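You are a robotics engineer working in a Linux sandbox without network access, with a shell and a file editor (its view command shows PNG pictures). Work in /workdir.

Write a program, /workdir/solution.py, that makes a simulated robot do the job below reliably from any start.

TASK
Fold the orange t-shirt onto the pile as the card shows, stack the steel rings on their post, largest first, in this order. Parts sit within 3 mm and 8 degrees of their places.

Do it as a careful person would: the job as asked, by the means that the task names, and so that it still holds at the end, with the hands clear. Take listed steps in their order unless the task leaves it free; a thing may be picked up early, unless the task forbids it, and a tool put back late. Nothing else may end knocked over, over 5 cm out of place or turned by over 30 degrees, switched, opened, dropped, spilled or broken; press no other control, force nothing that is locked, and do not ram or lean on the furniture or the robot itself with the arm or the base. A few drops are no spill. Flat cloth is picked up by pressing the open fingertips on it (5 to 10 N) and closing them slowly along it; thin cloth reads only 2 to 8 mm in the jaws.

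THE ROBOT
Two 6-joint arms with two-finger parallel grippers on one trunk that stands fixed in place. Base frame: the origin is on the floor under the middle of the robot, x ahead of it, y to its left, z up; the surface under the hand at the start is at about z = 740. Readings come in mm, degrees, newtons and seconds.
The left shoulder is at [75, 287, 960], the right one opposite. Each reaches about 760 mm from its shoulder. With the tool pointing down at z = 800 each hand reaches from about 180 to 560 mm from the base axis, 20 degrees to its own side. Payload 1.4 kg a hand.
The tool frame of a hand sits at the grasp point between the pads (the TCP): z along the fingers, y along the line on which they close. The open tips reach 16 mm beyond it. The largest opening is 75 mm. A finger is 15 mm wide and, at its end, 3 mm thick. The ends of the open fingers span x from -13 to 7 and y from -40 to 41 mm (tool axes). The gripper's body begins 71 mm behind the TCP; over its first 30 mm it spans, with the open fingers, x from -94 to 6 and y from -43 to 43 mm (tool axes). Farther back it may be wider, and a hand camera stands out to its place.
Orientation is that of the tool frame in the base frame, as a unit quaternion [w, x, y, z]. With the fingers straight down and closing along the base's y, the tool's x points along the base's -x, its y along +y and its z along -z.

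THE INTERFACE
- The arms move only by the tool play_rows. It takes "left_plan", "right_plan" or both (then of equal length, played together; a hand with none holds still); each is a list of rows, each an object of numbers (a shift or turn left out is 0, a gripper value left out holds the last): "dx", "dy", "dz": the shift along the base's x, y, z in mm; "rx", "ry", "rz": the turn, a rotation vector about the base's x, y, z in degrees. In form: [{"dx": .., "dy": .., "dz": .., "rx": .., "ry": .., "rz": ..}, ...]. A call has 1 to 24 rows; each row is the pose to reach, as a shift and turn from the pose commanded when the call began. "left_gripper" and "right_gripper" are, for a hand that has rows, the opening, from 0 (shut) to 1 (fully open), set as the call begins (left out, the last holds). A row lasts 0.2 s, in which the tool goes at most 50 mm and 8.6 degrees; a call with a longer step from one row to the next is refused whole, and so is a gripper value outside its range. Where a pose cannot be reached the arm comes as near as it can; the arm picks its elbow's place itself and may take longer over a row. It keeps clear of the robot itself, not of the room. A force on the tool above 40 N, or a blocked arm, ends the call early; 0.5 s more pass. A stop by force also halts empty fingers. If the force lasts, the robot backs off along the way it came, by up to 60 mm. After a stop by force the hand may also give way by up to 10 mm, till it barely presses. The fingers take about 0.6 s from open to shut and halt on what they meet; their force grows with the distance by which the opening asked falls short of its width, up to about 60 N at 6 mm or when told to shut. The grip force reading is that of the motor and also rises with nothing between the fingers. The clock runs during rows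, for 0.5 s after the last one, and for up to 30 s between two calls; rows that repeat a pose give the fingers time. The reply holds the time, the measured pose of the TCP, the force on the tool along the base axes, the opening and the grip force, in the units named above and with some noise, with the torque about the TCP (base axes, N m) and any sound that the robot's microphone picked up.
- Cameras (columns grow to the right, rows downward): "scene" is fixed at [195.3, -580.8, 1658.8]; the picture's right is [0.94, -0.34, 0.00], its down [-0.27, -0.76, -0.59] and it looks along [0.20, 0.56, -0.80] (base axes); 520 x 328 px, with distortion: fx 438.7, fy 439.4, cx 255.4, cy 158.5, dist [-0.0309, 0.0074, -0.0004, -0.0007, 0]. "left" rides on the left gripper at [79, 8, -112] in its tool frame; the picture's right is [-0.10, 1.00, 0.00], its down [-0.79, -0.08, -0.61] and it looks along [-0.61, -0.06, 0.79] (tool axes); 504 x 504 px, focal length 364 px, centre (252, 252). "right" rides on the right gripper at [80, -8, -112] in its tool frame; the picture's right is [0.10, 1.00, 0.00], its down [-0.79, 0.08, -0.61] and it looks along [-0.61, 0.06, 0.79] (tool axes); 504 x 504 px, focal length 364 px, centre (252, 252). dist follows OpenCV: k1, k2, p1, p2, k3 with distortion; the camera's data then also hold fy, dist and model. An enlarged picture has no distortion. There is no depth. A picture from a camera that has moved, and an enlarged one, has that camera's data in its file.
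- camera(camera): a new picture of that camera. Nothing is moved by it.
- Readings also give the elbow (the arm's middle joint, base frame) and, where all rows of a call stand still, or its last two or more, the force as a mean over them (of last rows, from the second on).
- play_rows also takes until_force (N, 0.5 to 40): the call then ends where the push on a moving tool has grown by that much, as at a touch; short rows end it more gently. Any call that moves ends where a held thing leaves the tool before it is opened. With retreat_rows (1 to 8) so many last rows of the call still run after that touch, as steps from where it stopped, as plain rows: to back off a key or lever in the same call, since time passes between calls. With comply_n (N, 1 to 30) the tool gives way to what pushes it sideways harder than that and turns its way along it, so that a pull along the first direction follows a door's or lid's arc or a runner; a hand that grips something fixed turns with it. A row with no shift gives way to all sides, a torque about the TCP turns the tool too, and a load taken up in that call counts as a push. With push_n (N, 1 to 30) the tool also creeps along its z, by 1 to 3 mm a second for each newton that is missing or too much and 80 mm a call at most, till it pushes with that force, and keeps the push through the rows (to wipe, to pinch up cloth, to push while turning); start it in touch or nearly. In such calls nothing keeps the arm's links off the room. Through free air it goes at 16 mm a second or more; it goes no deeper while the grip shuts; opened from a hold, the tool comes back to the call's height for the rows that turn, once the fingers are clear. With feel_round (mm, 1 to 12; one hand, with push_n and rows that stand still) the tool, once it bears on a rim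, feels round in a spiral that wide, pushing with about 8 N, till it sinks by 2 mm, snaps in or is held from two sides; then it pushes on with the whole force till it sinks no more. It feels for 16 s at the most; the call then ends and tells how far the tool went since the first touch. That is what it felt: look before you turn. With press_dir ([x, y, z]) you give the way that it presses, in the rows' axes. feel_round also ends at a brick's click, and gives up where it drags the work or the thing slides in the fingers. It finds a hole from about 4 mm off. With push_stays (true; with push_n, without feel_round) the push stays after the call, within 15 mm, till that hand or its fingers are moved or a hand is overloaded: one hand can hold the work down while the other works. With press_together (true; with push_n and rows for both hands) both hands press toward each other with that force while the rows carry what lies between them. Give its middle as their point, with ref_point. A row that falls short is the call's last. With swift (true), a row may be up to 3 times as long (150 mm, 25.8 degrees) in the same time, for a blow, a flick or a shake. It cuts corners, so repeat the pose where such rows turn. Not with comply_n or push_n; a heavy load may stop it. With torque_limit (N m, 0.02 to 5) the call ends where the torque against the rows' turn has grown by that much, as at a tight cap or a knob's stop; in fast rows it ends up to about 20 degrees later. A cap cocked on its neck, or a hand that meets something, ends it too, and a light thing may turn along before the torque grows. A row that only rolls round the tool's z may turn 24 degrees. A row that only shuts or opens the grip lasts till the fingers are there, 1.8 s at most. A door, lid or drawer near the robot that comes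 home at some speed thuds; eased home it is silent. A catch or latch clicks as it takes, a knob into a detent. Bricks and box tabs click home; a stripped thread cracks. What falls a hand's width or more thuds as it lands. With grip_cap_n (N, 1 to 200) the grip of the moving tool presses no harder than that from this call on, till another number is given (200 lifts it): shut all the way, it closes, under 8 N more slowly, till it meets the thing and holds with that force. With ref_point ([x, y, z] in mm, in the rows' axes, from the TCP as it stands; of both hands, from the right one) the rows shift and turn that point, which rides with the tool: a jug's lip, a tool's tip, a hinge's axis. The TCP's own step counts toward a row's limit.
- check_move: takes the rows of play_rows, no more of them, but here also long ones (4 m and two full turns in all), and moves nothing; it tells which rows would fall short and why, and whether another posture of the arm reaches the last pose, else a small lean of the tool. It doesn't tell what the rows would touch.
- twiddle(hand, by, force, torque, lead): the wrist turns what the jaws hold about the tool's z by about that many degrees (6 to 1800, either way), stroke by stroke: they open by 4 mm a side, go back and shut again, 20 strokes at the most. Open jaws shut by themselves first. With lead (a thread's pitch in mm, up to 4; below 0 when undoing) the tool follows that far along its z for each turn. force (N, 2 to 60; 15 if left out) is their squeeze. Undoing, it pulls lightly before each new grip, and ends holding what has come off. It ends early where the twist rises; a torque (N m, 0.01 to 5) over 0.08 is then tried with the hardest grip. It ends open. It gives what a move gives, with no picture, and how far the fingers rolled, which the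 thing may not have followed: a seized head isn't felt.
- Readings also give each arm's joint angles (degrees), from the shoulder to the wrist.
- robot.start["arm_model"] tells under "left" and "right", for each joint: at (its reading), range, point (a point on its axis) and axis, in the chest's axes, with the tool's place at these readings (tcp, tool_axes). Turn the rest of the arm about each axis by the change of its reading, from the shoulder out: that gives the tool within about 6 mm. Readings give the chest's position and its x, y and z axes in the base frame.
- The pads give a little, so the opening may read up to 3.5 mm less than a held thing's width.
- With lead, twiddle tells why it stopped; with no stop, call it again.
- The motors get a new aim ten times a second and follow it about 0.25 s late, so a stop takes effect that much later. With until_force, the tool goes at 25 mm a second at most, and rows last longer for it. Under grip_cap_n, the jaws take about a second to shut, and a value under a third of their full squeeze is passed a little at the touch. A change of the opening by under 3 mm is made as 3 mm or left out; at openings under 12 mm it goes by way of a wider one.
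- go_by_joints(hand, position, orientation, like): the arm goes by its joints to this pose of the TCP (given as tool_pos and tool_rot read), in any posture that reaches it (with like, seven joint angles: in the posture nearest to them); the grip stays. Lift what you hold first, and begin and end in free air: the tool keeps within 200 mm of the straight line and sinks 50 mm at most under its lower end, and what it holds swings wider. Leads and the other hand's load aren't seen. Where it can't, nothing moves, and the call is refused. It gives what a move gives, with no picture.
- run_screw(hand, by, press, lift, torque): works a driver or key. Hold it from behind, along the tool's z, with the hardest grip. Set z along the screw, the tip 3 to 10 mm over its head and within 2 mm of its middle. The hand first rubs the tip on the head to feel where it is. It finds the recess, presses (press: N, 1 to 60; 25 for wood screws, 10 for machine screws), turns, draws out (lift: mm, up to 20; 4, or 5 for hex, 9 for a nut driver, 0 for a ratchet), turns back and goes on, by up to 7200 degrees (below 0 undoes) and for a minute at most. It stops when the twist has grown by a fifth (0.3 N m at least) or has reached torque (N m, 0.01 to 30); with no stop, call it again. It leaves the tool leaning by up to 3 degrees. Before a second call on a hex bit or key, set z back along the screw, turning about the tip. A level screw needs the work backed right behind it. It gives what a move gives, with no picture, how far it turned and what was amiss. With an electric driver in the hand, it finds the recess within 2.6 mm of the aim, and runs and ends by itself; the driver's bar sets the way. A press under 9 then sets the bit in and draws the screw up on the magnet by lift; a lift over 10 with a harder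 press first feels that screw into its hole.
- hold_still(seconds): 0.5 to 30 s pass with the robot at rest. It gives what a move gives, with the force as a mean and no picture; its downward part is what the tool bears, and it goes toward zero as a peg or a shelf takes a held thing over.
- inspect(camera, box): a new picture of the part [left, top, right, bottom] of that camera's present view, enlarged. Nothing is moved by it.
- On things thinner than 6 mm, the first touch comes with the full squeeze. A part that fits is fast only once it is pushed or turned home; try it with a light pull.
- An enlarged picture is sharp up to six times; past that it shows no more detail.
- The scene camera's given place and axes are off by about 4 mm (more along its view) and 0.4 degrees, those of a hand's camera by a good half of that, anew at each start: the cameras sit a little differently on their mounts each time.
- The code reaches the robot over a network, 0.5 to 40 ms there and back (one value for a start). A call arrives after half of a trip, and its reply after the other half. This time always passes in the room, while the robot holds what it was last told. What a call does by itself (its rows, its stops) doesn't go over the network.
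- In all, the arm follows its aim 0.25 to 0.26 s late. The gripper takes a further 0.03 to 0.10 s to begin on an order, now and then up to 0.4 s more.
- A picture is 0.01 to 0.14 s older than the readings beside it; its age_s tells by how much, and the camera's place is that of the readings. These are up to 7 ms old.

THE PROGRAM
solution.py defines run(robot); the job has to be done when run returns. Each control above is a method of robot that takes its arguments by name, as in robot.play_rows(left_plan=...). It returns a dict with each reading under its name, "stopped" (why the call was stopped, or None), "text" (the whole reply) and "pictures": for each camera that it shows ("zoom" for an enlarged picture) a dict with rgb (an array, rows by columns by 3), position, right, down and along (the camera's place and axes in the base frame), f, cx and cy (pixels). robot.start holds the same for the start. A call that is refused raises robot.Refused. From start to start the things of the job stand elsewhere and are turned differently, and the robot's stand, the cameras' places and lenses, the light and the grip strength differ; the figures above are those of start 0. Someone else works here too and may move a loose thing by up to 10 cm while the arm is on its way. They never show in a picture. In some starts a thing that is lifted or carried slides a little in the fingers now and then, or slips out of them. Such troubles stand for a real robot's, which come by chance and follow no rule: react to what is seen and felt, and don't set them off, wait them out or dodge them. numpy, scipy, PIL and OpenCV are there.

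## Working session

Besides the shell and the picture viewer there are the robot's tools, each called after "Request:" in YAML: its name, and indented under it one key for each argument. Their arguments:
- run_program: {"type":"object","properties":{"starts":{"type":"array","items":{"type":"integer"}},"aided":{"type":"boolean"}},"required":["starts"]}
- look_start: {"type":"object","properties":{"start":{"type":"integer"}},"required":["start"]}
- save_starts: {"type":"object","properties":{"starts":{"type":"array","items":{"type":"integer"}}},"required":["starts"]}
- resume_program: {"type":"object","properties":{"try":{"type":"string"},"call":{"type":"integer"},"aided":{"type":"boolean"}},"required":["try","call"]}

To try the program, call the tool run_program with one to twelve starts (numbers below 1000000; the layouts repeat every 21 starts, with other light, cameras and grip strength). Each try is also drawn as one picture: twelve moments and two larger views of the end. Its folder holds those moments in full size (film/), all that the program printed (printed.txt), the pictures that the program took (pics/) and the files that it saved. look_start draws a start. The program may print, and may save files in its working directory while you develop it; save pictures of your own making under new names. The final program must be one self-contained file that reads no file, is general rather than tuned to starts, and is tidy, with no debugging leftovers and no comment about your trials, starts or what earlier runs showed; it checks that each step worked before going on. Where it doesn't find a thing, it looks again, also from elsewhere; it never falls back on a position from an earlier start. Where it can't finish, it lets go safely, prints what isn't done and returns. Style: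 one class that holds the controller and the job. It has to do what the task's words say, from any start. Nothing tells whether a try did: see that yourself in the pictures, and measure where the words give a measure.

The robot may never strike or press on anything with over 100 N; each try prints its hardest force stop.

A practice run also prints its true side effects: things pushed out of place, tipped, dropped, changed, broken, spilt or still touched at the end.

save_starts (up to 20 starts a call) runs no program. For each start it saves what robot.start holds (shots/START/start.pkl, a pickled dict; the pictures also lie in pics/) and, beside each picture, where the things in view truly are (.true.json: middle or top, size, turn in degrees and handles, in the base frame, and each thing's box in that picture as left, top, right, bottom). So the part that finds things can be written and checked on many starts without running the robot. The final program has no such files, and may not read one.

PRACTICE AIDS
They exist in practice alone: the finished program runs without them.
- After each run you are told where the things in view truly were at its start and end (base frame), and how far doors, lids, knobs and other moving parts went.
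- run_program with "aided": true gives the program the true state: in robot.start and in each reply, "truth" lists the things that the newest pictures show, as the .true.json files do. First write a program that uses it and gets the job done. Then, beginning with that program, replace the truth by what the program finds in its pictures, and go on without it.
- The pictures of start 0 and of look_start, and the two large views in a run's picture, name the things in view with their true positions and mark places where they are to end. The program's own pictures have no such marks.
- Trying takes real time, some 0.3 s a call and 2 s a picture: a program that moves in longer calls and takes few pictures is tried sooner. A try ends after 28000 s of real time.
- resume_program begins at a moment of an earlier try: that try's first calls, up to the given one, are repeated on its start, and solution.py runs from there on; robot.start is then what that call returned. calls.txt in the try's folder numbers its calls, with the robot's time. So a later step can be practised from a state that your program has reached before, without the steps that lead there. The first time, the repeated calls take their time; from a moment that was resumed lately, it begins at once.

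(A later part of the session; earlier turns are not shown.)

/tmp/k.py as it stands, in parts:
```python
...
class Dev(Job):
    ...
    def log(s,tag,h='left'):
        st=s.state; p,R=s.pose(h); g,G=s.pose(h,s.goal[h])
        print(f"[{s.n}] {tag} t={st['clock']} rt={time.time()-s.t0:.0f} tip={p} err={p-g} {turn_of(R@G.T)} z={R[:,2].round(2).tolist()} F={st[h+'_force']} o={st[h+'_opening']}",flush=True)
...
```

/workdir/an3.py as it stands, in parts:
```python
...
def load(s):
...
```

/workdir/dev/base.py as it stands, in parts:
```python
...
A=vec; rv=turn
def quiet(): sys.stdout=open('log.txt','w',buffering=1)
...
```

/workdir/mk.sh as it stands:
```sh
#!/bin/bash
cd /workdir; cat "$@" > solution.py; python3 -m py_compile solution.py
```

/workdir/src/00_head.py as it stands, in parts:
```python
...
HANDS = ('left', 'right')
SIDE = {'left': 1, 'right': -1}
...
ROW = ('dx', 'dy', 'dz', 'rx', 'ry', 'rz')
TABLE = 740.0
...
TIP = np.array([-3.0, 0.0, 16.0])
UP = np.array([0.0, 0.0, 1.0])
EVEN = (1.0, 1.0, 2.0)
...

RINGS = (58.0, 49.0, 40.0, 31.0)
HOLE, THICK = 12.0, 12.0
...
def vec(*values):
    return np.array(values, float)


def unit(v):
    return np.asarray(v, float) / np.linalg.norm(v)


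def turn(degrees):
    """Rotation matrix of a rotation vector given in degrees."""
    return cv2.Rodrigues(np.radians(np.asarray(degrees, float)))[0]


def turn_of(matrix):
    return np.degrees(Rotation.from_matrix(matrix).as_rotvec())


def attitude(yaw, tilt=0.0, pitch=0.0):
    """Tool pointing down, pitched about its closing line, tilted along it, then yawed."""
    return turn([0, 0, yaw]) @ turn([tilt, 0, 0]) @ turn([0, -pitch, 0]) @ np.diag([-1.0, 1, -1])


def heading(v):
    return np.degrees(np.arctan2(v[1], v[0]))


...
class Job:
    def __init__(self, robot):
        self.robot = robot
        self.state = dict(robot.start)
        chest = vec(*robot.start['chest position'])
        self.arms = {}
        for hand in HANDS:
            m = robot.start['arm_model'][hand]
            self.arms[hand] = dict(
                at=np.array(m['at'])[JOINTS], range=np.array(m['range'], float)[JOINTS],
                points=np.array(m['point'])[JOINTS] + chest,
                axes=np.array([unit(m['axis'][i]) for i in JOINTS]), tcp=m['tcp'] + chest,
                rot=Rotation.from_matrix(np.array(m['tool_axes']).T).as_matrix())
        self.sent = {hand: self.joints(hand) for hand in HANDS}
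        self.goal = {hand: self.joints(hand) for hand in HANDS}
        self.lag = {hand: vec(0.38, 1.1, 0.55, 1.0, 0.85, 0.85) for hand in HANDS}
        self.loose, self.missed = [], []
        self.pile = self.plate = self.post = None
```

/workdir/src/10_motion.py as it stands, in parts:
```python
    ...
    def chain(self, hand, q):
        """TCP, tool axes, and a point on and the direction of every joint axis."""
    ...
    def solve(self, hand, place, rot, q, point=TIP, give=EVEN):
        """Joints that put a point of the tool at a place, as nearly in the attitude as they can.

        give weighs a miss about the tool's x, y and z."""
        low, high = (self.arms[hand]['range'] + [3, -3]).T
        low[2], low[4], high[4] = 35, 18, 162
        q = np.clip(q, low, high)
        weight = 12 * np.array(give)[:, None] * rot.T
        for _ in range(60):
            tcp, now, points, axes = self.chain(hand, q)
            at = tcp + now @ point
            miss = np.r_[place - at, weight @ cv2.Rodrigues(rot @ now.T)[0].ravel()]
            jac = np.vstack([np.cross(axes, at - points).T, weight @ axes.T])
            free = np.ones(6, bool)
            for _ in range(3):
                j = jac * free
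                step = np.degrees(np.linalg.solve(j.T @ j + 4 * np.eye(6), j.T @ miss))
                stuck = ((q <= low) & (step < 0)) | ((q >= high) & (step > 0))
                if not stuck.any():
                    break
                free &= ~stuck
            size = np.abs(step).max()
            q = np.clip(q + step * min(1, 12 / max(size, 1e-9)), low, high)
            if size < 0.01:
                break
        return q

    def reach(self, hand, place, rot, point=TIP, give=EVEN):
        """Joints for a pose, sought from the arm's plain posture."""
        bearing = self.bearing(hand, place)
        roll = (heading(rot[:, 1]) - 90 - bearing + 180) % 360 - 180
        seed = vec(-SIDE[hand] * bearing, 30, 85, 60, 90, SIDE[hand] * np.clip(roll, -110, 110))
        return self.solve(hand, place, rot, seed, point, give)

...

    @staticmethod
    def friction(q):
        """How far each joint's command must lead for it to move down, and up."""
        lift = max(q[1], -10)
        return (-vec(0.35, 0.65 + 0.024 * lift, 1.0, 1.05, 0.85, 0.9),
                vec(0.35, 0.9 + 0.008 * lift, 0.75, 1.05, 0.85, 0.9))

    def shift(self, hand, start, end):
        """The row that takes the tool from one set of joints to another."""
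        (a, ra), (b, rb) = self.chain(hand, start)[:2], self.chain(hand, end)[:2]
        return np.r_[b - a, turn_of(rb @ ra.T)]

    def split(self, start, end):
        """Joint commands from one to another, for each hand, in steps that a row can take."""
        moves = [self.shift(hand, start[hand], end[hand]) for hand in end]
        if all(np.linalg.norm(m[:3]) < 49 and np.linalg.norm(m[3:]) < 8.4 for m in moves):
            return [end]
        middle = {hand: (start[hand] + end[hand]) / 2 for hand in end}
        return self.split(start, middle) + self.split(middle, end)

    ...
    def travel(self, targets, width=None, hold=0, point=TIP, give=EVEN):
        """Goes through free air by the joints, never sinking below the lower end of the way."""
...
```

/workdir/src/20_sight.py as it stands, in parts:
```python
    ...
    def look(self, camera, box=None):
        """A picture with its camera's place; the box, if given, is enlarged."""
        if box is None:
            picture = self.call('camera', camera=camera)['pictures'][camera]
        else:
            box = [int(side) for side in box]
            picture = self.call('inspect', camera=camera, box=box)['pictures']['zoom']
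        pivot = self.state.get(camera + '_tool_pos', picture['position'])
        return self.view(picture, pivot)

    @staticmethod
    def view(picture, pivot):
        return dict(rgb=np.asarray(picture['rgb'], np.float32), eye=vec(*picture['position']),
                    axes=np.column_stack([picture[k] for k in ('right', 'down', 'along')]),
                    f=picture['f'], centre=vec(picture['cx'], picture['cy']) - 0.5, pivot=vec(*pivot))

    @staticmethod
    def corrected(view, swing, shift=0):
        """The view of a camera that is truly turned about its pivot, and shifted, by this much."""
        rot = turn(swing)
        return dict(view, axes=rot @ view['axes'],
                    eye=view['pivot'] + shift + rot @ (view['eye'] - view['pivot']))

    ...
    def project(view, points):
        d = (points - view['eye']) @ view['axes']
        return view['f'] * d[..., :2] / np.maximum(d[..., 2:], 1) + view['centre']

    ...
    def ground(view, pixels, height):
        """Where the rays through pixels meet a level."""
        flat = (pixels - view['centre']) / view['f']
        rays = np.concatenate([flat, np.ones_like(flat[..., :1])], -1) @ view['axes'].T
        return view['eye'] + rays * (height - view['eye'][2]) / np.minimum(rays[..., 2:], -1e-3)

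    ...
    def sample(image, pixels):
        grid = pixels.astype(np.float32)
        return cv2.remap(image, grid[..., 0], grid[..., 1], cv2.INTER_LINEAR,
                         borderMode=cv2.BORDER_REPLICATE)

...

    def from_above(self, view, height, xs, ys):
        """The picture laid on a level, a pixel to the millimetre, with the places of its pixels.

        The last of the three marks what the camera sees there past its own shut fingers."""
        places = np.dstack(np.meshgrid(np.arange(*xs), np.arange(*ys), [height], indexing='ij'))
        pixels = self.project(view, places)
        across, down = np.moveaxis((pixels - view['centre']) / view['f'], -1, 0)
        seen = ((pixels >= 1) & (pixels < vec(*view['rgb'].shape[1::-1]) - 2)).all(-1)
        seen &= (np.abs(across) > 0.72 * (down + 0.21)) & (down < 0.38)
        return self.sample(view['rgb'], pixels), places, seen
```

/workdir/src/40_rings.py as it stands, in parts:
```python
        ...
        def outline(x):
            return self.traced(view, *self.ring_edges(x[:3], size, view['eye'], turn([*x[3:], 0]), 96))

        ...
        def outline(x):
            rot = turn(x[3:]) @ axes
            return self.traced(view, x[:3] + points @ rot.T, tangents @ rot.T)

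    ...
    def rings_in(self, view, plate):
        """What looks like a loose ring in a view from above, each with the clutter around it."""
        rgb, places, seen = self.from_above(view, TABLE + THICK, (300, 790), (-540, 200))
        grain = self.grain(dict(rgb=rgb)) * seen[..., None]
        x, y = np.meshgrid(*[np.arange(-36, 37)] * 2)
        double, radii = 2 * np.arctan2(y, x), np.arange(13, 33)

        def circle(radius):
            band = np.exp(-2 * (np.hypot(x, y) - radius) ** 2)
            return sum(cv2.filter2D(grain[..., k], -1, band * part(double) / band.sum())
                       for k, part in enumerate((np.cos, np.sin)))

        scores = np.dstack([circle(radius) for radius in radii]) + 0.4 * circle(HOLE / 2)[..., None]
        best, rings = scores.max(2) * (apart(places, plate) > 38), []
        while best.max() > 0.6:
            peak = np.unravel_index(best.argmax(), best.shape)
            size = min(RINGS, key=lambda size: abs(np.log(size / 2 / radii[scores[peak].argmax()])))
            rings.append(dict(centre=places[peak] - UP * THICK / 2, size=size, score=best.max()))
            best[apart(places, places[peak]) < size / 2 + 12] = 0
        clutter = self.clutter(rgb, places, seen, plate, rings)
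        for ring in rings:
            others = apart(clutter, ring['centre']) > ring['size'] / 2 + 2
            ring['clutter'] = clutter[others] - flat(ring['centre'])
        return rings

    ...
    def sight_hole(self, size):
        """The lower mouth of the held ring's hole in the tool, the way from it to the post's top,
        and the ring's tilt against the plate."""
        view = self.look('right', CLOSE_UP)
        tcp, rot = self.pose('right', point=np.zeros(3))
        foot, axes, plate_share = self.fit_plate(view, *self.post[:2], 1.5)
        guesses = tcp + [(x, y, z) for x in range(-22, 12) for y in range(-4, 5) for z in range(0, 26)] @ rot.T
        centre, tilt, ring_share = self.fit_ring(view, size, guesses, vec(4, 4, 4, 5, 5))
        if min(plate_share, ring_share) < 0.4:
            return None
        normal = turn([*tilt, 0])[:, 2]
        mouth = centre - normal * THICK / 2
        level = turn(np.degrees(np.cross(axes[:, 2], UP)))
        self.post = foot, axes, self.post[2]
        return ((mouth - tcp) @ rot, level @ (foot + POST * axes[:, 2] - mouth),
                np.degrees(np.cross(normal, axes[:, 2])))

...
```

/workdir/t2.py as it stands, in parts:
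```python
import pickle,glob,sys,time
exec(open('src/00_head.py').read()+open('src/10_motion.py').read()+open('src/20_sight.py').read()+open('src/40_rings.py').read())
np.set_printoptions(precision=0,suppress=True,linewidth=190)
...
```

View /workdir/pics/m.png

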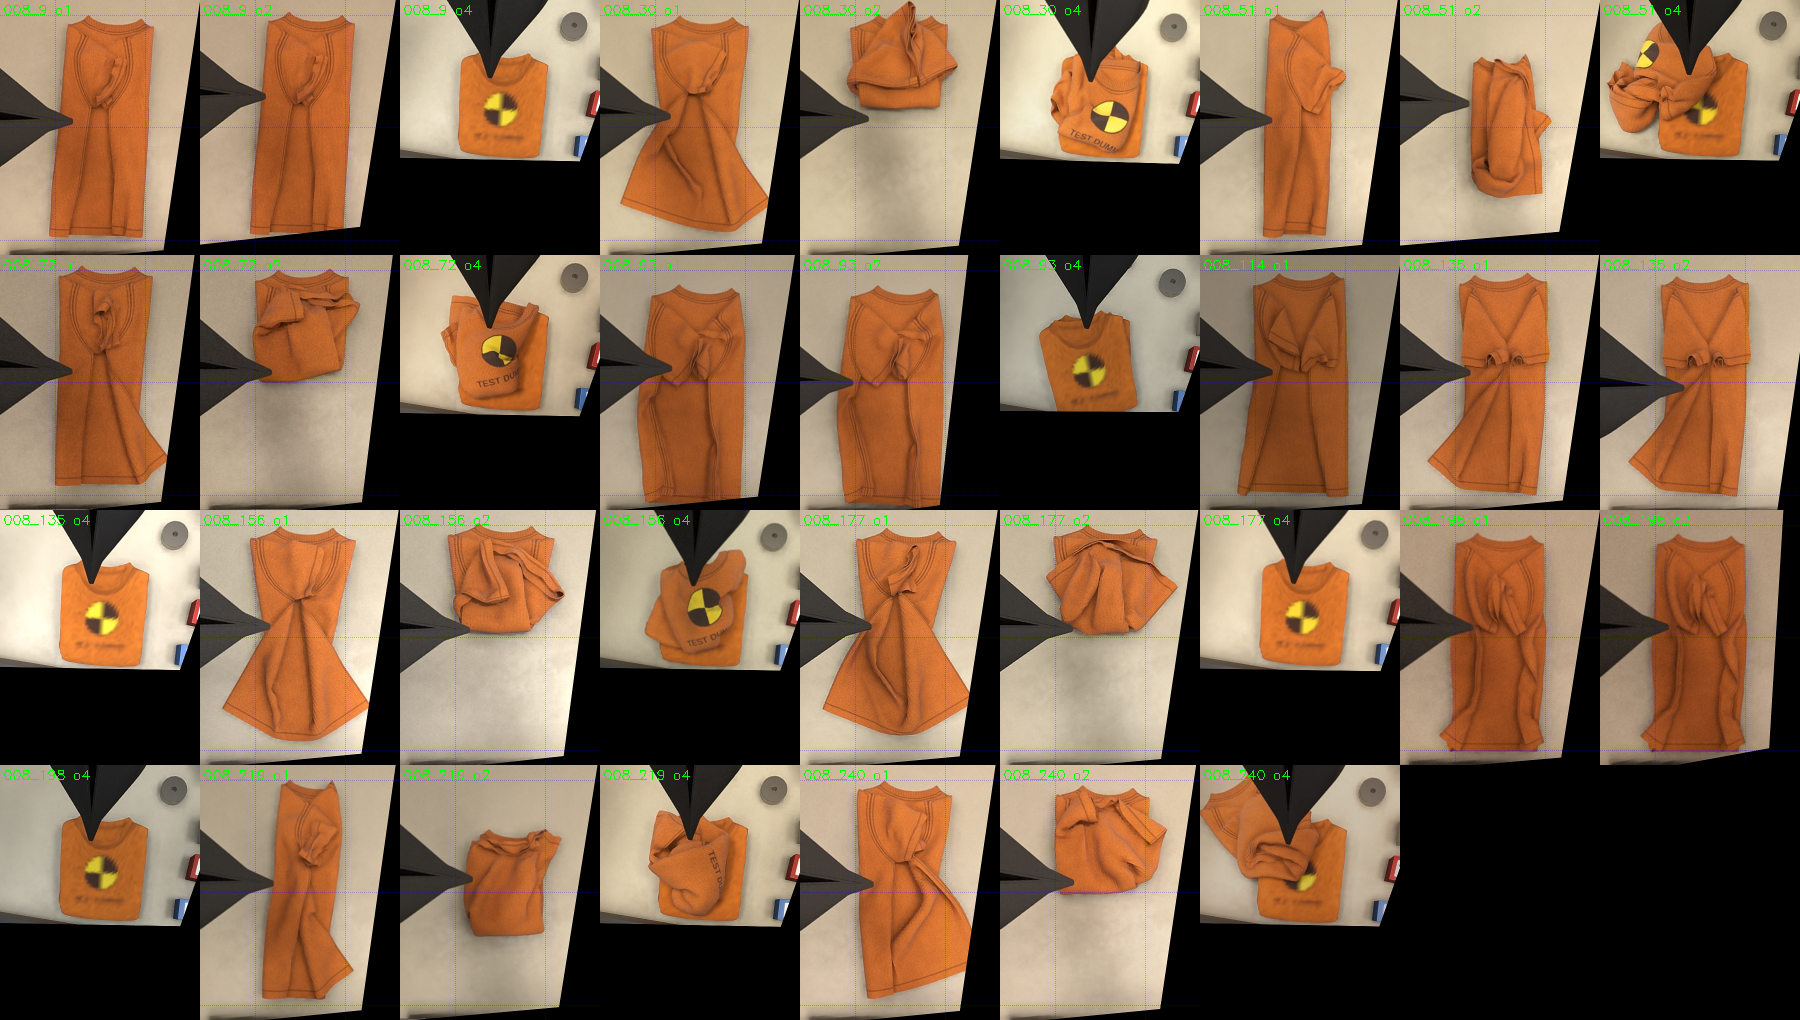

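```bash
cd /workdir; cat > dev/e9.py <<'E'
def two(h,t,p): return turn([0,t,0])@attitude(-90*SIDE[h],0,p)
class X(Dev):
    def ask(s,h,tip,R):
        p0,R0=s.chain(h,s.sent[h])[:2]; rows=[]
        for d in (60,30,0):
            q=s.reach(h,tip+A(d,0,0),R); p,R1=s.chain(h,q)[:2]
            rows.append(dict(zip(ROW,map(float,np.r_[p-p0,turn_of(R1@R0.T)]))))
        r=s.robot.check_move(**{h+'_plan':rows})
        return r['text'].replace('\n',' | '),np.linalg.norm(turn_of(R1@R.T))
def run(robot):
    quiet(); b=X(robot)
    for h,other,cases in (('left','right',[(-30,800),(-110,800),(-190,800),(-30,1000),(-110,1000),(-190,1000),(205,743),(300,743),(205,1040),(300,1040)]),('right','left',[(-160,800),(-240,800),(-320,800),(-160,1000),(-240,1000),(-320,1000),(75,743),(170,743),(75,1040),(170,1040)])):
        b.travel({other:(A(300,560*SIDE[other],1000),attitude(45*SIDE[other]))},0); b.travel({h:(A(330,60*SIDE[h],930),two(h,0,25))},30)
        print(b.ask(h,A(150,-30*SIDE[h]*1,800),two(h,0,22))); print(b.ask(h,A(300,-30*SIDE[h]*1,800),two(h,0,22)))
        for y,z in cases:
            out=[]
            for p in (22,42):
                for t in (-20,0,25):
                    lo,hi=130,290
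                    for _ in range(5):
                        x=(lo+hi)/2; txt,e=b.ask(h,A(x,y,z),two(h,t,p))
                        if 'short' in txt or 'meet' in txt: lo=x
                        else: hi=x
                    out.append(f'p{p} t{t}: {hi:.0f} (e{b.ask(h,A(hi,y,z),two(h,t,p))[1]:.0f})')
            print(h,y,z,' | '.join(out))
E
./mk.sh src/00_head.py src/10_motion.py src/20_sight.py dev/base.py dev/e9.py; grep -m6 '^L' runs/009_start9/log.txt
```

```text
L 741 -90 0 0 170 300 left hand would fall short: row 2 (row 2: the arm would meet the robot's body; short by 92.0 mm and 0.0 degrees; no clear posture reaches the last pose from here; it does with the tool turned by [0.0, 30.0, 0.0] degrees about the 
L 741 -90 0 0 190 300 left hand would fall short: row 2 (row 2: the arm would meet the robot's body; short by 39.0 mm and 0.0 degrees; no clear posture reaches the last pose from here; it does with the tool turned by [0.0, 15.0, 0.0] degrees about the 
L 741 -90 0 0 210 300 every row is in reach
L 741 -90 0 0 230 300 every row is in reach
L 741 -90 0 0 250 300 every row is in reach
L 741 -90 0 0 170 200 left hand would fall short: row 2 (row 2: the arm would meet the robot's body; short by 91.0 mm and 0.0 degrees; no clear posture reaches the last pose from here; it does with the tool turned by [0.0, 30.0, 0.0] degrees about the 
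```

Request:
run_program:
  starts: [9]
  aided: true

```text
start 9: the program ran to its end; ended at 43 s after 730 calls; force stops 0; side effects: none; picture: runs/018_start9/film.png
truly, at the start (base frame, mm): orange t-shirt middle [412.0, 244.0, 742.0], its own corners (two of the hem, then the upper outer ends) [[181.0, 78.0, 742.0], [180.0, 411.0, 742.0], [527.0, 497.0, 743.0], [527.0, -8.0, 743.0]], the middle of its top edge [615.0, 244.0, 742.0], 100% lying open; large ballast ring middle [488.0, -303.0, 746.0], turned 11.0 degrees; medium ballast ring middle [598.0, -114.0, 746.0], turned 55.0 degrees; small ballast ring middle [600.0, -321.0, 746.0], turned -139.0 degrees; tiny ballast ring middle [522.0, -193.0, 746.0], turned 9.0 degrees; probe box middle [230.0, -410.0, 755.0], turned -87.0 degrees; gauge block box middle [320.0, -410.0, 754.0], turned -94.0 degrees; brown carton left bottom flap middle [250.0, -610.0, 748.0], turned to 0.0 degrees (shut 90.0, open 0.0); brown carton left wall middle [335.0, -610.0, 748.0], turned to 2.0 degrees (shut 90.0, open 0.0); brown carton front bottom flap middle [246.0, -645.0, 742.0], turned to 0.0 degrees (shut 90.0, open 0.0); load cell box middle [410.0, -410.0, 760.0], turned -85.0 degrees; brown carton middle [335.0, -645.0, 742.0], turned -90.0 degrees; brown carton left top flap middle [420.0, -610.0, 748.0], turned to 0.0 degrees (shut 90.0, open 0.0); brown carton front top flap middle [424.0, -645.0, 742.0], turned to 0.0 degrees (shut 90.0, open 0.0); folded orange t-shirt middle [289.0, -177.0, 771.0], turned -85.0 degrees; folded orange t-shirt middle [301.0, -169.0, 750.0], turned -88.0 degrees
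truly, at the end (base frame, mm): orange t-shirt middle [412.0, 244.0, 742.0], its own corners (two of the hem, then the upper outer ends) [[181.0, 78.0, 742.0], [180.0, 411.0, 742.0], [527.0, 497.0, 743.0], [527.0, -8.0, 743.0]], the middle of its top edge [615.0, 244.0, 742.0], 100% lying open; large ballast ring middle [488.0, -303.0, 746.0], turned 11.0 degrees; medium ballast ring middle [598.0, -114.0, 746.0], turned 55.0 degrees; small ballast ring middle [600.0, -321.0, 746.0], turned -139.0 degrees; tiny ballast ring middle [522.0, -193.0, 746.0], turned 9.0 degrees; folded orange t-shirt middle [289.0, -177.0, 771.0], turned -85.0 degrees; folded orange t-shirt middle [301.0, -169.0, 750.0], turned -88.0 degrees; gauge block box middle [320.0, -410.0, 754.0], turned -94.0 degrees; load cell box middle [410.0, -410.0, 760.0], turned -85.0 degrees; probe box middle [230.0, -410.0, 755.0], turned -87.0 degrees; folding card middle [740.0, -171.0, 834.0], turned -94.0 degrees; address label middle [560.0, -430.0, 815.0], turned -90.0 degrees
truly, parts that move: brown carton left bottom flap turns from 90 (shut) to 0 (open) degrees: 0 at the start, 0 to 0 on the way, 0 at the end; brown carton left wall turns from 90 (shut) to 0 (open) degrees: 2 at the start, 2 to 2 on the way, 2 at the end; brown carton front bottom flap turns from 90 (shut) to 0 (open) degrees: 0 at the start, 0 to 0 on the way, 0 at the end; brown carton left top flap turns from 90 (shut) to 0 (open) degrees: 0 at the start, 0 to 0 on the way, 0 at the end; brown carton front top flap turns from 90 (shut) to 0 (open) degrees: 0 at the start, 0 to 0 on the way, 0 at the end; brown carton back wall turns from 90 (shut) to 0 (open) degrees: 178 at the start, 178 to 178 on the way, 178 at the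 end
```

```bash
cd /workdir; cut -c1-400 runs/018*/log.txt
```

```text
("left hand would fall short: row 2, 3 (row 2: the arm would meet the robot's body; short by 22.0 mm and 0.0 degrees; no clear posture reaches the last pose from here)", np.float64(0.0007241656114273334))
('every row is in reach', np.float64(0.00013785574645514505))
left -30 800 p22 t-20: 225 (e0) | p22 t0: 200 (e0) | p22 t25: 180 (e0) | p42 t-20: 225 (e0) | p42 t0: 205 (e0) | p42 t25: 185 (e0)
left -110 800 p22 t-20: 230 (e0) | p22 t0: 200 (e0) | p22 t25: 180 (e0) | p42 t-20: 230 (e0) | p42 t0: 205 (e0) | p42 t25: 185 (e0)
left -190 800 p22 t-20: 230 (e0) | p22 t0: 200 (e0) | p22 t25: 180 (e0) | p42 t-20: 230 (e0) | p42 t0: 205 (e0) | p42 t25: 185 (e0)
left -30 1000 p22 t-20: 135 (e0) | p22 t0: 135 (e0) | p22 t25: 135 (e0) | p42 t-20: 135 (e0) | p42 t0: 135 (e0) | p42 t25: 135 (e0)
left -110 1000 p22 t-20: 135 (e0) | p22 t0: 135 (e0) | p22 t25: 135 (e0) | p42 t-20: 135 (e0) | p42 t0: 135 (e0) | p42 t25: 135 (e0)
left -190 1000 p22 t-20: 135 (e0) | p22 t0: 135 (e1) | p22 t25: 135 (e4) | p42 t-20: 135 (e0) | p42 t0: 135 (e0) | p42 t25: 135 (e0)
left 205 743 p22 t-20: 240 (e4) | p22 t0: 205 (e0) | p22 t25: 175 (e0) | p42 t-20: 245 (e3) | p42 t0: 205 (e0) | p42 t25: 180 (e0)
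left 300 743 p22 t-20: 245 (e1) | p22 t0: 205 (e0) | p22 t25: 175 (e0) | p42 t-20: 245 (e13) | p42 t0: 205 (e10) | p42 t25: 180 (e1)
left 205 1040 p22 t-20: 135 (e0) | p22 t0: 135 (e10) | p22 t25: 135 (e32) | p42 t-20: 135 (e1) | p42 t0: 135 (e12) | p42 t25: 135 (e30)
left 300 1040 p22 t-20: 165 (e17) | p22 t0: 155 (e36) | p22 t25: 145 (e61) | p42 t-20: 165 (e32) | p42 t0: 160 (e43) | p42 t25: 150 (e61)
("right hand would fall short: row 2, 3 (row 2: the arm would meet the robot's body; short by 22.0 mm and 0.0 degrees; no clear posture reaches the last pose from here)", np.float64(0.0007210878152262684))
('every row is in reach', np.float64(0.0001371469612728694))
right -160 800 p22 t-20: 230 (e0) | p22 t0: 200 (e0) | p22 t25: 180 (e0) | p42 t-20: 220 (e5) | p42 t0: 205 (e0) | p42 t25: 185 (e0)
right -240 800 p22 t-20: 230 (e0) | p22 t0: 205 (e0) | p22 t25: 180 (e0) | p42 t-20: 230 (e0) | p42 t0: 205 (e0) | p42 t25: 185 (e0)
right -320 800 p22 t-20: 230 (e1) | p22 t0: 205 (e0) | p22 t25: 180 (e0) | p42 t-20: 230 (e19) | p42 t0: 205 (e14) | p42 t25: 185 (e4)
right -160 1000 p22 t-20: 135 (e0) | p22 t0: 135 (e0) | p22 t25: 135 (e6) | p42 t-20: 135 (e0) | p42 t0: 135 (e0) | p42 t25: 135 (e4)
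right -240 1000 p22 t-20: 135 (e0) | p22 t0: 135 (e12) | p22 t25: 135 (e34) | p42 t-20: 135 (e11) | p42 t0: 135 (e20) | p42 t25: 135 (e37)
right -320 1000 p22 t-20: 160 (e19) | p22 t0: 145 (e38) | p22 t25: 140 (e60) | p42 t-20: 160 (e37) | p42 t0: 150 (e46) | p42 t25: 140 (e63)
right 75 743 p22 t-20: 245 (e0) | p22 t0: 205 (e0) | p22 t25: 175 (e0) | p42 t-20: 250 (e0) | p42 t0: 205 (e0) | p42 t25: 180 (e0)
right 170 743 p22 t-20: 245 (e0) | p22 t0: 205 (e0) | p22 t25: 175 (e0) | p42 t-20: 250 (e0) | p42 t0: 205 (e0) | p42 t25: 180 (e0)
right 75 1040 p22 t-20: 135 (e0) | p22 t0: 135 (e0) | p22 t25: 135 (e0) | p42 t-20: 135 (e0) | p42 t0: 135 (e0) | p42 t25: 135 (e0)
right 170 1040 p22 t-20: 135 (e0) | p22 t0: 135 (e3) | p22 t25: 135 (e24) | p42 t-20: 135 (e0) | p42 t0: 135 (e0) | p42 t25: 135 (e0)
```

```bash
cd /workdir; python3 - <<'E'
import glob,json,numpy as np,cv2
for n in range(20):
    th={}
    for f in glob.glob(f'shots/{n}/**/*.true.json',recursive=True):
        for t in json.load(open(f))['things']: th[(t['name'],t['centre'][2])]=t
    P=sorted([t for t in th.values() if t['name'].startswith('folded')],key=lambda t:-t['centre'][2])
    if len(P)==2: print(n,np.subtract(P[1]['centre'],P[0]['centre']),P[1]['yaw']-P[0]['yaw'],P[0]['size'],end=' | ')
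print()
# colour statistics of cloth and table
out=[]
for f in sorted(glob.glob('runs/01[01]_*/pics/0[01]*_left.png'))+sorted(glob.glob('shots/*/pics/*scene.png')):
    im=cv2.GaussianBlur(cv2.imread(f).astype(np.float32),(0,0),1); b,g,r=im.transpose(2,0,1)
    s=(r-b)/(r+10); gr=g/(r+1); br=im.max(2)
    c=(s>.5)&(r>90); t=(s<.4)&(im.min(2)>90)
    if c.sum()>3000 and t.sum()>3000: out.append([*np.percentile(s[c],[5,50]),*np.percentile(gr[c],[2,50,98]),np.percentile(r[c],3),*np.percentile(s[t],[50,97]),np.percentile(gr[t],3)])
out=np.array(out); np.set_printoptions(precision=2,suppress=True); print(len(out)); print('s5 s50 g2 g50 g98 r3 | ts50 ts97 tg3'); print(out.min(0)); print(out.max(0))
E
grep -h drag runs/011*/log.txt; python3 -c "
import pickle;s=pickle.load(open('/workdir/shots/3/start.pkl','rb'));p=s['pictures']['scene'];print({k:(v if k!='rgb' else v.shape) for k,v in p.items()})"
```

```text
1 [ 10.   2. -21.] -3.0 [189.0, 229.0, 21.0] | 3 [ 10.   3. -21.] -3.0 [189.0, 229.0, 21.0] | 4 [ 11.   6. -21.] -3.0 [189.0, 229.0, 21.0] | 5 [ 10.   4. -21.] -3.0 [189.0, 229.0, 21.0] | 6 [ 10.   5. -21.] -3.0 [189.0, 229.0, 21.0] | 7 [ 11.   5. -21.] -2.0 [189.0, 229.0, 21.0] | 8 [ 10.   3. -21.] -3.0 [189.0, 229.0, 21.0] | 9 [ 12.   8. -21.] -3.0 [189.0, 229.0, 21.0] | 11 [ 10.   5. -21.] -3.0 [189.0, 229.0, 21.0] | 12 [ 10.   3. -21.] -2.0 [189.0, 229.0, 21.0] | 13 [ 10.   4. -21.] -3.0 [189.0, 229.0, 21.0] | 14 [ 10.   4. -21.] -3.0 [189.0, 229.0, 21.0] | 15 [ 11.   5. -21.] -3.0 [189.0, 229.0, 21.0] | 16 [ 10.   4. -21.] -3.0 [189.0, 229.0, 21.0] | 17 [ 10.  -1. -21.] -3.0 [189.0, 229.0, 21.0] | 18 [ 10.  -3. -21.] -3.0 [189.0, 229.0, 21.0] | 19 [ 12.   9. -21.] -2.0 [189.0, 229.0, 21.0] | 
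92
s5 s50 g2 g50 g98 r3 | ts50 ts97 tg3
[ 0.52  0.63  0.38  0.52  0.55 98.21  0.06  0.09  0.82]
[  0.71   0.74   0.6    0.66   0.88 222.45   0.27   0.31   0.99]
drag [-111.    0.    0.]
drag [0. 0. 0.]
drag [-113.  -17.    0.]
drag [0. 0. 0.]
drag [-139.  -21.    0.]
drag [0. 0. 0.]
drag [-85. -19.   0.]
drag [-160.    9.    0.]
drag [-121.   13.    0.]
drag [-139.   -4.    0.]
drag [-118.   -3.    0.]
drag [0. 0. 0.]
{'position': array([-326.2, 1120.2, 1783.1]), 'right': array([-0.8528, -0.5223,  0.    ]), 'down': array([-0.289 ,  0.4719, -0.8329]), 'along': array([ 0.435 , -0.7103, -0.5534]), 'f': 438.7, 'cx': 255.4, 'cy': 158.5, 'fy': 439.4, 'dist': array([-0.0309,  0.0074, -0.0004, -0.0007,  0.    ]), 'model': 'radial', 'age_s': 0.055, 'rgb': (328, 520, 3)}
```

```bash
cd /workdir; python3 - <<'E'
import re
p='src/00_head.py'; s=open(p).read()
s=s.replace("""RINGS = (58.0""","""HALF_SHIRT = np.array([[0, 0], [0, 166.5], [265, 166.5], [249, 205], [343, 257], [411, 144],
                       [438, 68], [450, 54], [440, 36], [435, 18], [434, 0]])
SHIRT = np.vstack([HALF_SHIRT, (HALF_SHIRT * [1, -1])[-2:0:-1]])
LENGTH, CUFF = 450.0, np.array([296.0, 231.0])
BOX = np.array([[-0.5, -0.5], [-0.5, 0.5], [0.5, 0.5], [0.5, -0.5]])
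PILE, PILE_TOP = np.array([229.0, 189.0]), TABLE + 42

RINGS = (58.0""")
s=s.replace("self.pile = self.plate = self.post = None","self.bend = 35\n        self.skew = self.shirt = self.pile = self.plate = self.post = None")
s=s.replace("UP = np.array","TCP = np.zeros(3)\nUP = np.array")
open(p,'w').write(s)
p='src/10_motion.py'; s=open(p).read()
s=s.replace("low[2], low[4], high[4] = 35, 18, 162","low[2], low[4], high[4] = self.bend, 18, 162")
open(p,'w').write(s)
p='src/20_sight.py'; s=open(p).read()
s=s.replace("""        pivot = self.state.get(camera + '_tool_pos', picture['position'])
        return self.view(picture, pivot)

    @staticmethod
    def view(picture, pivot):
        return dict(rgb=np.asarray(picture['rgb'], np.float32), eye=vec(*picture['position']),
                    axes=np.column_stack([picture[k] for k in ('right', 'down', 'along')]),
                    f=picture['f'], centre=vec(picture['cx'], picture['cy']) - 0.5, pivot=vec(*pivot))
""","""        pivot = self.state.get(camera + '_tool_pos', picture['position'])
        return dict(rgb=np.asarray(picture['rgb'], np.float32), eye=vec(*picture['position']),
                    axes=np.column_stack([picture[k] for k in ('right', 'down', 'along')]),
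                    f=picture['f'], centre=vec(picture['cx'], picture['cy']) - 0.5,
                    pivot=vec(*pivot), on_hand=camera in HANDS)
""")
s=s[:s.index("    def from_above")]+'''    @staticmethod
    def in_sight(view, pixels):
        """Which pixels lie in the picture and clear of the camera's own shut fingers."""
        across, down = np.moveaxis((pixels - view['centre']) / view['f'], -1, 0)
        clear = (np.abs(across) > 0.72 * (down + 0.21)) & (down < 0.38) | (not view['on_hand'])
        return clear & ((pixels >= 2) & (pixels < vec(*view['rgb'].shape[1::-1]) - 3)).all(-1)

    def from_above(self, view, image, height, xs, ys):
        """An image of the view laid on a level, the places of its pixels, and which of them are seen."""
        places = np.dstack(np.meshgrid(np.arange(*xs), np.arange(*ys), [height], indexing='ij'))
        pixels = self.project(view, places)
        return self.sample(image, pixels), places, self.in_sight(view, pixels)
'''
open(p,'w').write(s)
p='src/40_rings.py'; s=open(p).read()
s=s.replace("self.from_above(view, TABLE + THICK,","self.from_above(view, view['rgb'], TABLE + THICK,").replace("point=np.zeros(3))","point=TCP)")
open(p,'w').write(s)
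E
cat > src/30_cloth_sight.py <<'E'

    # ----------------------------------------------------------- seeing cloth

    @staticmethod
    def cloth(view):
        """1 where the picture shows orange cloth, print and all, else 0."""
        red, green, blue = cv2.split(cv2.GaussianBlur(view['rgb'], (0, 0), 0.8))
        warm = ((red - blue > 0.46 * (red + 10)) & (green > 0.36 * red) & (red > 50)).astype(np.uint8)
        warm = cv2.morphologyEx(warm, cv2.MORPH_OPEN, np.ones((3, 3)))
        outlines = cv2.findContours(warm, cv2.RETR_EXTERNAL, cv2.CHAIN_APPROX_NONE)[0]
        return cv2.drawContours(warm, outlines, -1, 1, cv2.FILLED).astype(np.float32)

    def rim(self, view):
        """The pixels at which the cloth borders on the bare table."""
        cloth = self.cloth(view)
        bare = ((view['rgb'].min(2) > 60) & (cloth == 0)).astype(np.uint8)
        bare = cv2.dilate(cv2.erode(bare, np.ones((3, 3))), np.ones((9, 9)))
        pixels = np.argwhere((cv2.dilate(cloth, np.ones((3, 3))) > cv2.erode(cloth, np.ones((3, 3))))
                             & (bare > 0))[:, ::-1]
        return pixels[self.in_sight(view, pixels)]

    @staticmethod
    def frame(pose):
        """Origin on the table, and axes, of a thing at x, y and yaw."""
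        return vec(pose[0], pose[1], TABLE), turn([0, 0, pose[2]])

    def local(self, pose, points):
        origin, axes = self.frame(pose)
        return ((points - origin) @ axes)[..., :2]

    @staticmethod
    def outside(points, outline):
        """How far points lie outside an outline; below zero within it."""
        sides = np.roll(outline, -1, 0) - outline
        ways = points[:, None] - outline
        ways -= np.clip((ways * sides).sum(-1) / (sides ** 2).sum(-1), 0, 1)[..., None] * sides
        nearest = np.linalg.norm(ways, axis=-1).argmin(1)
        way, side = ways[np.arange(len(points)), nearest], sides[nearest]
        return np.linalg.norm(way, axis=1) * np.sign(side[:, 0] * way[:, 1] - side[:, 1] * way[:, 0])

    def locate(self, view, outline, height):
        """The rough pose at which an outline covers cloth best, and how well it does: up to 1."""
        cloth, places, seen = self.from_above(view, self.cloth(view), height, (0, 900, 4), (-600, 800, 4))
        signs, middle, best = np.float32((2 * cloth - 1) * seen), outline.mean(0), (None, -1)
        for yaw in range(-28, 29, 4):
            rot = turn([0, 0, yaw])[:2, :2]
            corners = np.int32((outline - middle) @ rot.T / 4 + 90.5)[:, ::-1]
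            stamp = cv2.fillPoly(np.zeros((181, 181), np.float32), [corners], 1)
            scores = cv2.filter2D(signs, -1, 2 * stamp - cv2.dilate(stamp, np.ones((15, 15))),
                                  borderType=cv2.BORDER_CONSTANT)
            scores /= cv2.dilate(stamp, np.ones((15, 15))).sum()
            if scores.max() > best[1]:
                place = places.reshape(-1, 3)[scores.argmax(), :2] - rot @ middle
                best = vec(*place, yaw), scores.max()
        return best

    def fit_outline(self, views, outline, height, poses, trust=1.0):
        """One pose of an outline that suits all views, each of which has shown it at a rough pose.

        Also gives how the first view's camera is truly turned and shifted."""
        rims = []
        for view, pose in zip(views, poses):
            pixels = self.rim(view)
            near = np.abs(self.outside(self.local(pose, self.ground(view, pixels, height)), outline)) < 30
            rims.append(pixels[near][::1 + near.sum() // 200])
        doubts = np.concatenate([np.repeat([3.0 if view['on_hand'] else 0.4, 4.0], 3) for view in views])

        def misses(x, scale):
            off = np.concatenate([
                self.outside(self.local(x, self.ground(self.corrected(view, *skew), pixels, height)), outline)
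                for view, pixels, skew in zip(views, rims, x[3:].reshape(-1, 2, 3))])
            return np.r_[np.sign(off) * np.sqrt(np.log1p((off / scale) ** 2)), trust * x[3:] / doubts]

        x = np.r_[poses[0], 0 * doubts]
        for scale in (15, 5, 2):
            x = least_squares(misses, x, args=[scale], max_nfev=20).x
        return x[:3], x[3:9].reshape(2, 3)

    def fit_box(self, points, yaw):
        """Pose and size of the rectangle that a rim follows, its length within 45 degrees of a yaw."""
        centre, _, angle = cv2.minAreaRect(np.float32(points[:, :2]))
        pose = vec(*centre, (angle - yaw + 45) % 90 - 45 + yaw)
        x = least_squares(lambda x: self.outside(self.local(x, points), BOX * x[3:]),
                          np.r_[pose, np.ptp(self.local(pose, points), axis=0)], loss='soft_l1', f_scale=3).x
        return x[:3], x[3:]

    def edge_near(self, view, place, outward, span=28, half=12):
        """How far beyond a place the cloth's edge lies in a view from close by, or None."""
        along, across = np.meshgrid(np.arange(-span, span) + 0.5, np.arange(-half, half + 1))
        pixels = self.project(view, place + along[..., None] * outward
                              + across[..., None] * np.cross(UP, outward))
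        cuts = self.sample(self.cloth(view), pixels)
        cuts = cuts[(cuts[:, :3].mean(1) > 0.9) & (cuts[:, -3:].mean(1) < 0.1)]
        return np.median(cuts.sum(1)) - span if len(cuts) > half / 2 else None
E
cat > t3.py <<'E'
import pickle,glob,json,time
exec(''.join(open(f).read() for f in ('src/00_head.py','src/10_motion.py','src/20_sight.py','src/30_cloth_sight.py')))
np.set_printoptions(precision=1,suppress=True,linewidth=170)
j=Job.__new__(Job)
def load(f,hand):
    p=json.load(open(f[:-4]+'.json')); rgb=cv2.imread(f)[...,::-1].astype(np.float32)
    if 'dist' in p:
        K=np.array([[p['f'],0,p['cx']],[0,p['fy'],p['cy']],[0,0,1]]); K2=K.copy(); K2[1,1]=p['f']; rgb=cv2.undistort(rgb,K,np.array(p['dist']),None,K2)
    ax=np.column_stack([p[k] for k in ('right','down','along')]); eye=vec(*p['position'])
    piv=eye+ax@(np.array([[-.1,1,0],[-.79,-.08,-.61],[-.61,-.06,.79]])@-vec(79,8,-112)) if hand else eye
    return dict(rgb=rgb,eye=eye,axes=ax,f=p['f'],centre=vec(p['cx'],p['cy'])-.5,pivot=piv,on_hand=hand)
for d in sorted(glob.glob('runs/01[01]_*')):
    try: t=[l for l in open(d+'/log.txt') if l.startswith('o0')][0]
    except: continue
    if '011' not in d: continue
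    C=np.array(eval(t[3:t.index('top')]),float); o=(C[0]+C[1])/2; yaw=heading(C[4]-o)
    hv=load(sorted(glob.glob(d+'/pics/*_left.png'))[1],True); sv=load(d+'/pics/000_scene.png',False)
    t0=time.time(); a,sa=j.locate(hv,SHIRT,TABLE+3); b,sb=j.locate(sv,SHIRT,TABLE+3)
    pose,skew=j.fit_outline([hv,sv],SHIRT,TABLE+3,[a,b]); p1,_=j.fit_outline([hv],SHIRT,TABLE+3,[a])
    def err(p): return np.r_[j.frame(p)[0][:2]+j.frame(p)[1][:2,0]*260-(o[:2]+260*unit(C[4]-o)[:2]),p[2]-yaw]
    print(d[5:],err(a),round(sa,2),err(b),round(sb,2),'joint',err(pose),'hand',err(p1),skew.ravel(),round(time.time()-t0,1))
E
python3 t3.py
```

```text
011_start0 [11.9 12.3 -4.6] 0.63 [ 7.7 -8.2 -0.6] 0.78 joint [-3.6  7.   0.7] hand [-7.  -2.1 -3.3] [-2.2  2.5  4.   3.4  3.8  6.7] 2.0
011_start116 [ -1.1 -13.9   0.2] 0.66 [14.9 -1.9  0.2] 0.7 joint [ 3.7  2.1 -0.4] hand [1.5 4.8 1.8] [ 2.6 -0.9 -2.2  2.2  0.2 -5.3] 1.6
011_start133 [17.9  3.4 -4.1] 0.67 [-2.   2.9 -0.1] 0.39 joint [-8.5  1.   0. ] hand [-10.4  -4.5  -4.2] [-0.8  3.8  4.2  1.6  0.5  6.2] 1.9
011_start163 [ 8.3 14.8  4.4] 0.68 [-0.1 11.3  0.4] 0.47 joint [ 0.5  9.4 -0.7] hand [-0.8 11.5  3.8] [-0.4  1.5 -4.5  0.8  3.8  2.7] 2.0
011_start187 [ 3.6 -6.1  1.6] 0.66 [-8.4  9.9  1.6] 0.56 joint [-5.5  8.5 -0.8] hand [-2.2  2.9  0.1] [ 2.4  0.4 -0.8 -2.   5.1  0.2] 1.8
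011_start191 [19.2 -5.   1. ] 0.67 [-12.8  -9.    1. ] 0.63 joint [-3.5  7.8  0.3] hand [-5.9  9.7  2.3] [ 1.8  3.  -1.9  1.2  0.2 -4.9] 1.9
011_start214 [1.1 9.2 3.6] 0.69 [ 0.6 -2.3 -0.4] 0.66 joint [ 2.1 -0.1 -0.3] hand [-0.4  7.3  1.9] [ 0.1  0.  -2.2  3.1 -2.8  1.8] 1.7
011_start249 [-9.4 14.4  5.6] 0.62 [-6.1 -0.6 -2.4] 0.78 joint [-2.3  3.8  0.5] hand [-5.  11.9  4. ] [-0.1 -0.8 -3.5  0.5 -2.6 -0.8] 1.8
011_start30 [-1.8 16.2 -0.1] 0.64 [ 2.2  4.2 -0.1] 0.67 joint [-4.7  3.8 -0.2] hand [-8.8  2.  -0.8] [-1.6  0.4  0.6  3.1  1.   1.9] 1.5
011_start47 [-19.    6.3   2.1] 0.63 [-3.2 -1.2 -1.9] 0.76 joint [ 1.   0.3 -0.3] hand [0.1 3.3 1.5] [-0.2 -3.1 -1.8  0.1  0.4  4.4] 1.5
011_start76 [-14.5   1.9   2.5] 0.64 [13.1  6.3 -1.5] 0.27 joint [ 4.  10.9 -0.5] hand [0.2 4.5 1.1] [ 1.5 -2.  -1.6  2.8  6.3  2.8] 1.8
011_start98 [-37.6 -16.    4.4] 0.58 [-2.1  8.5  0.4] 0.82 joint [-0.7  3.5  0.2] hand [0.5 7.2 4.6] [ 3.6 -5.9 -4.4  0.2  0.8 -3.6] 1.8
```

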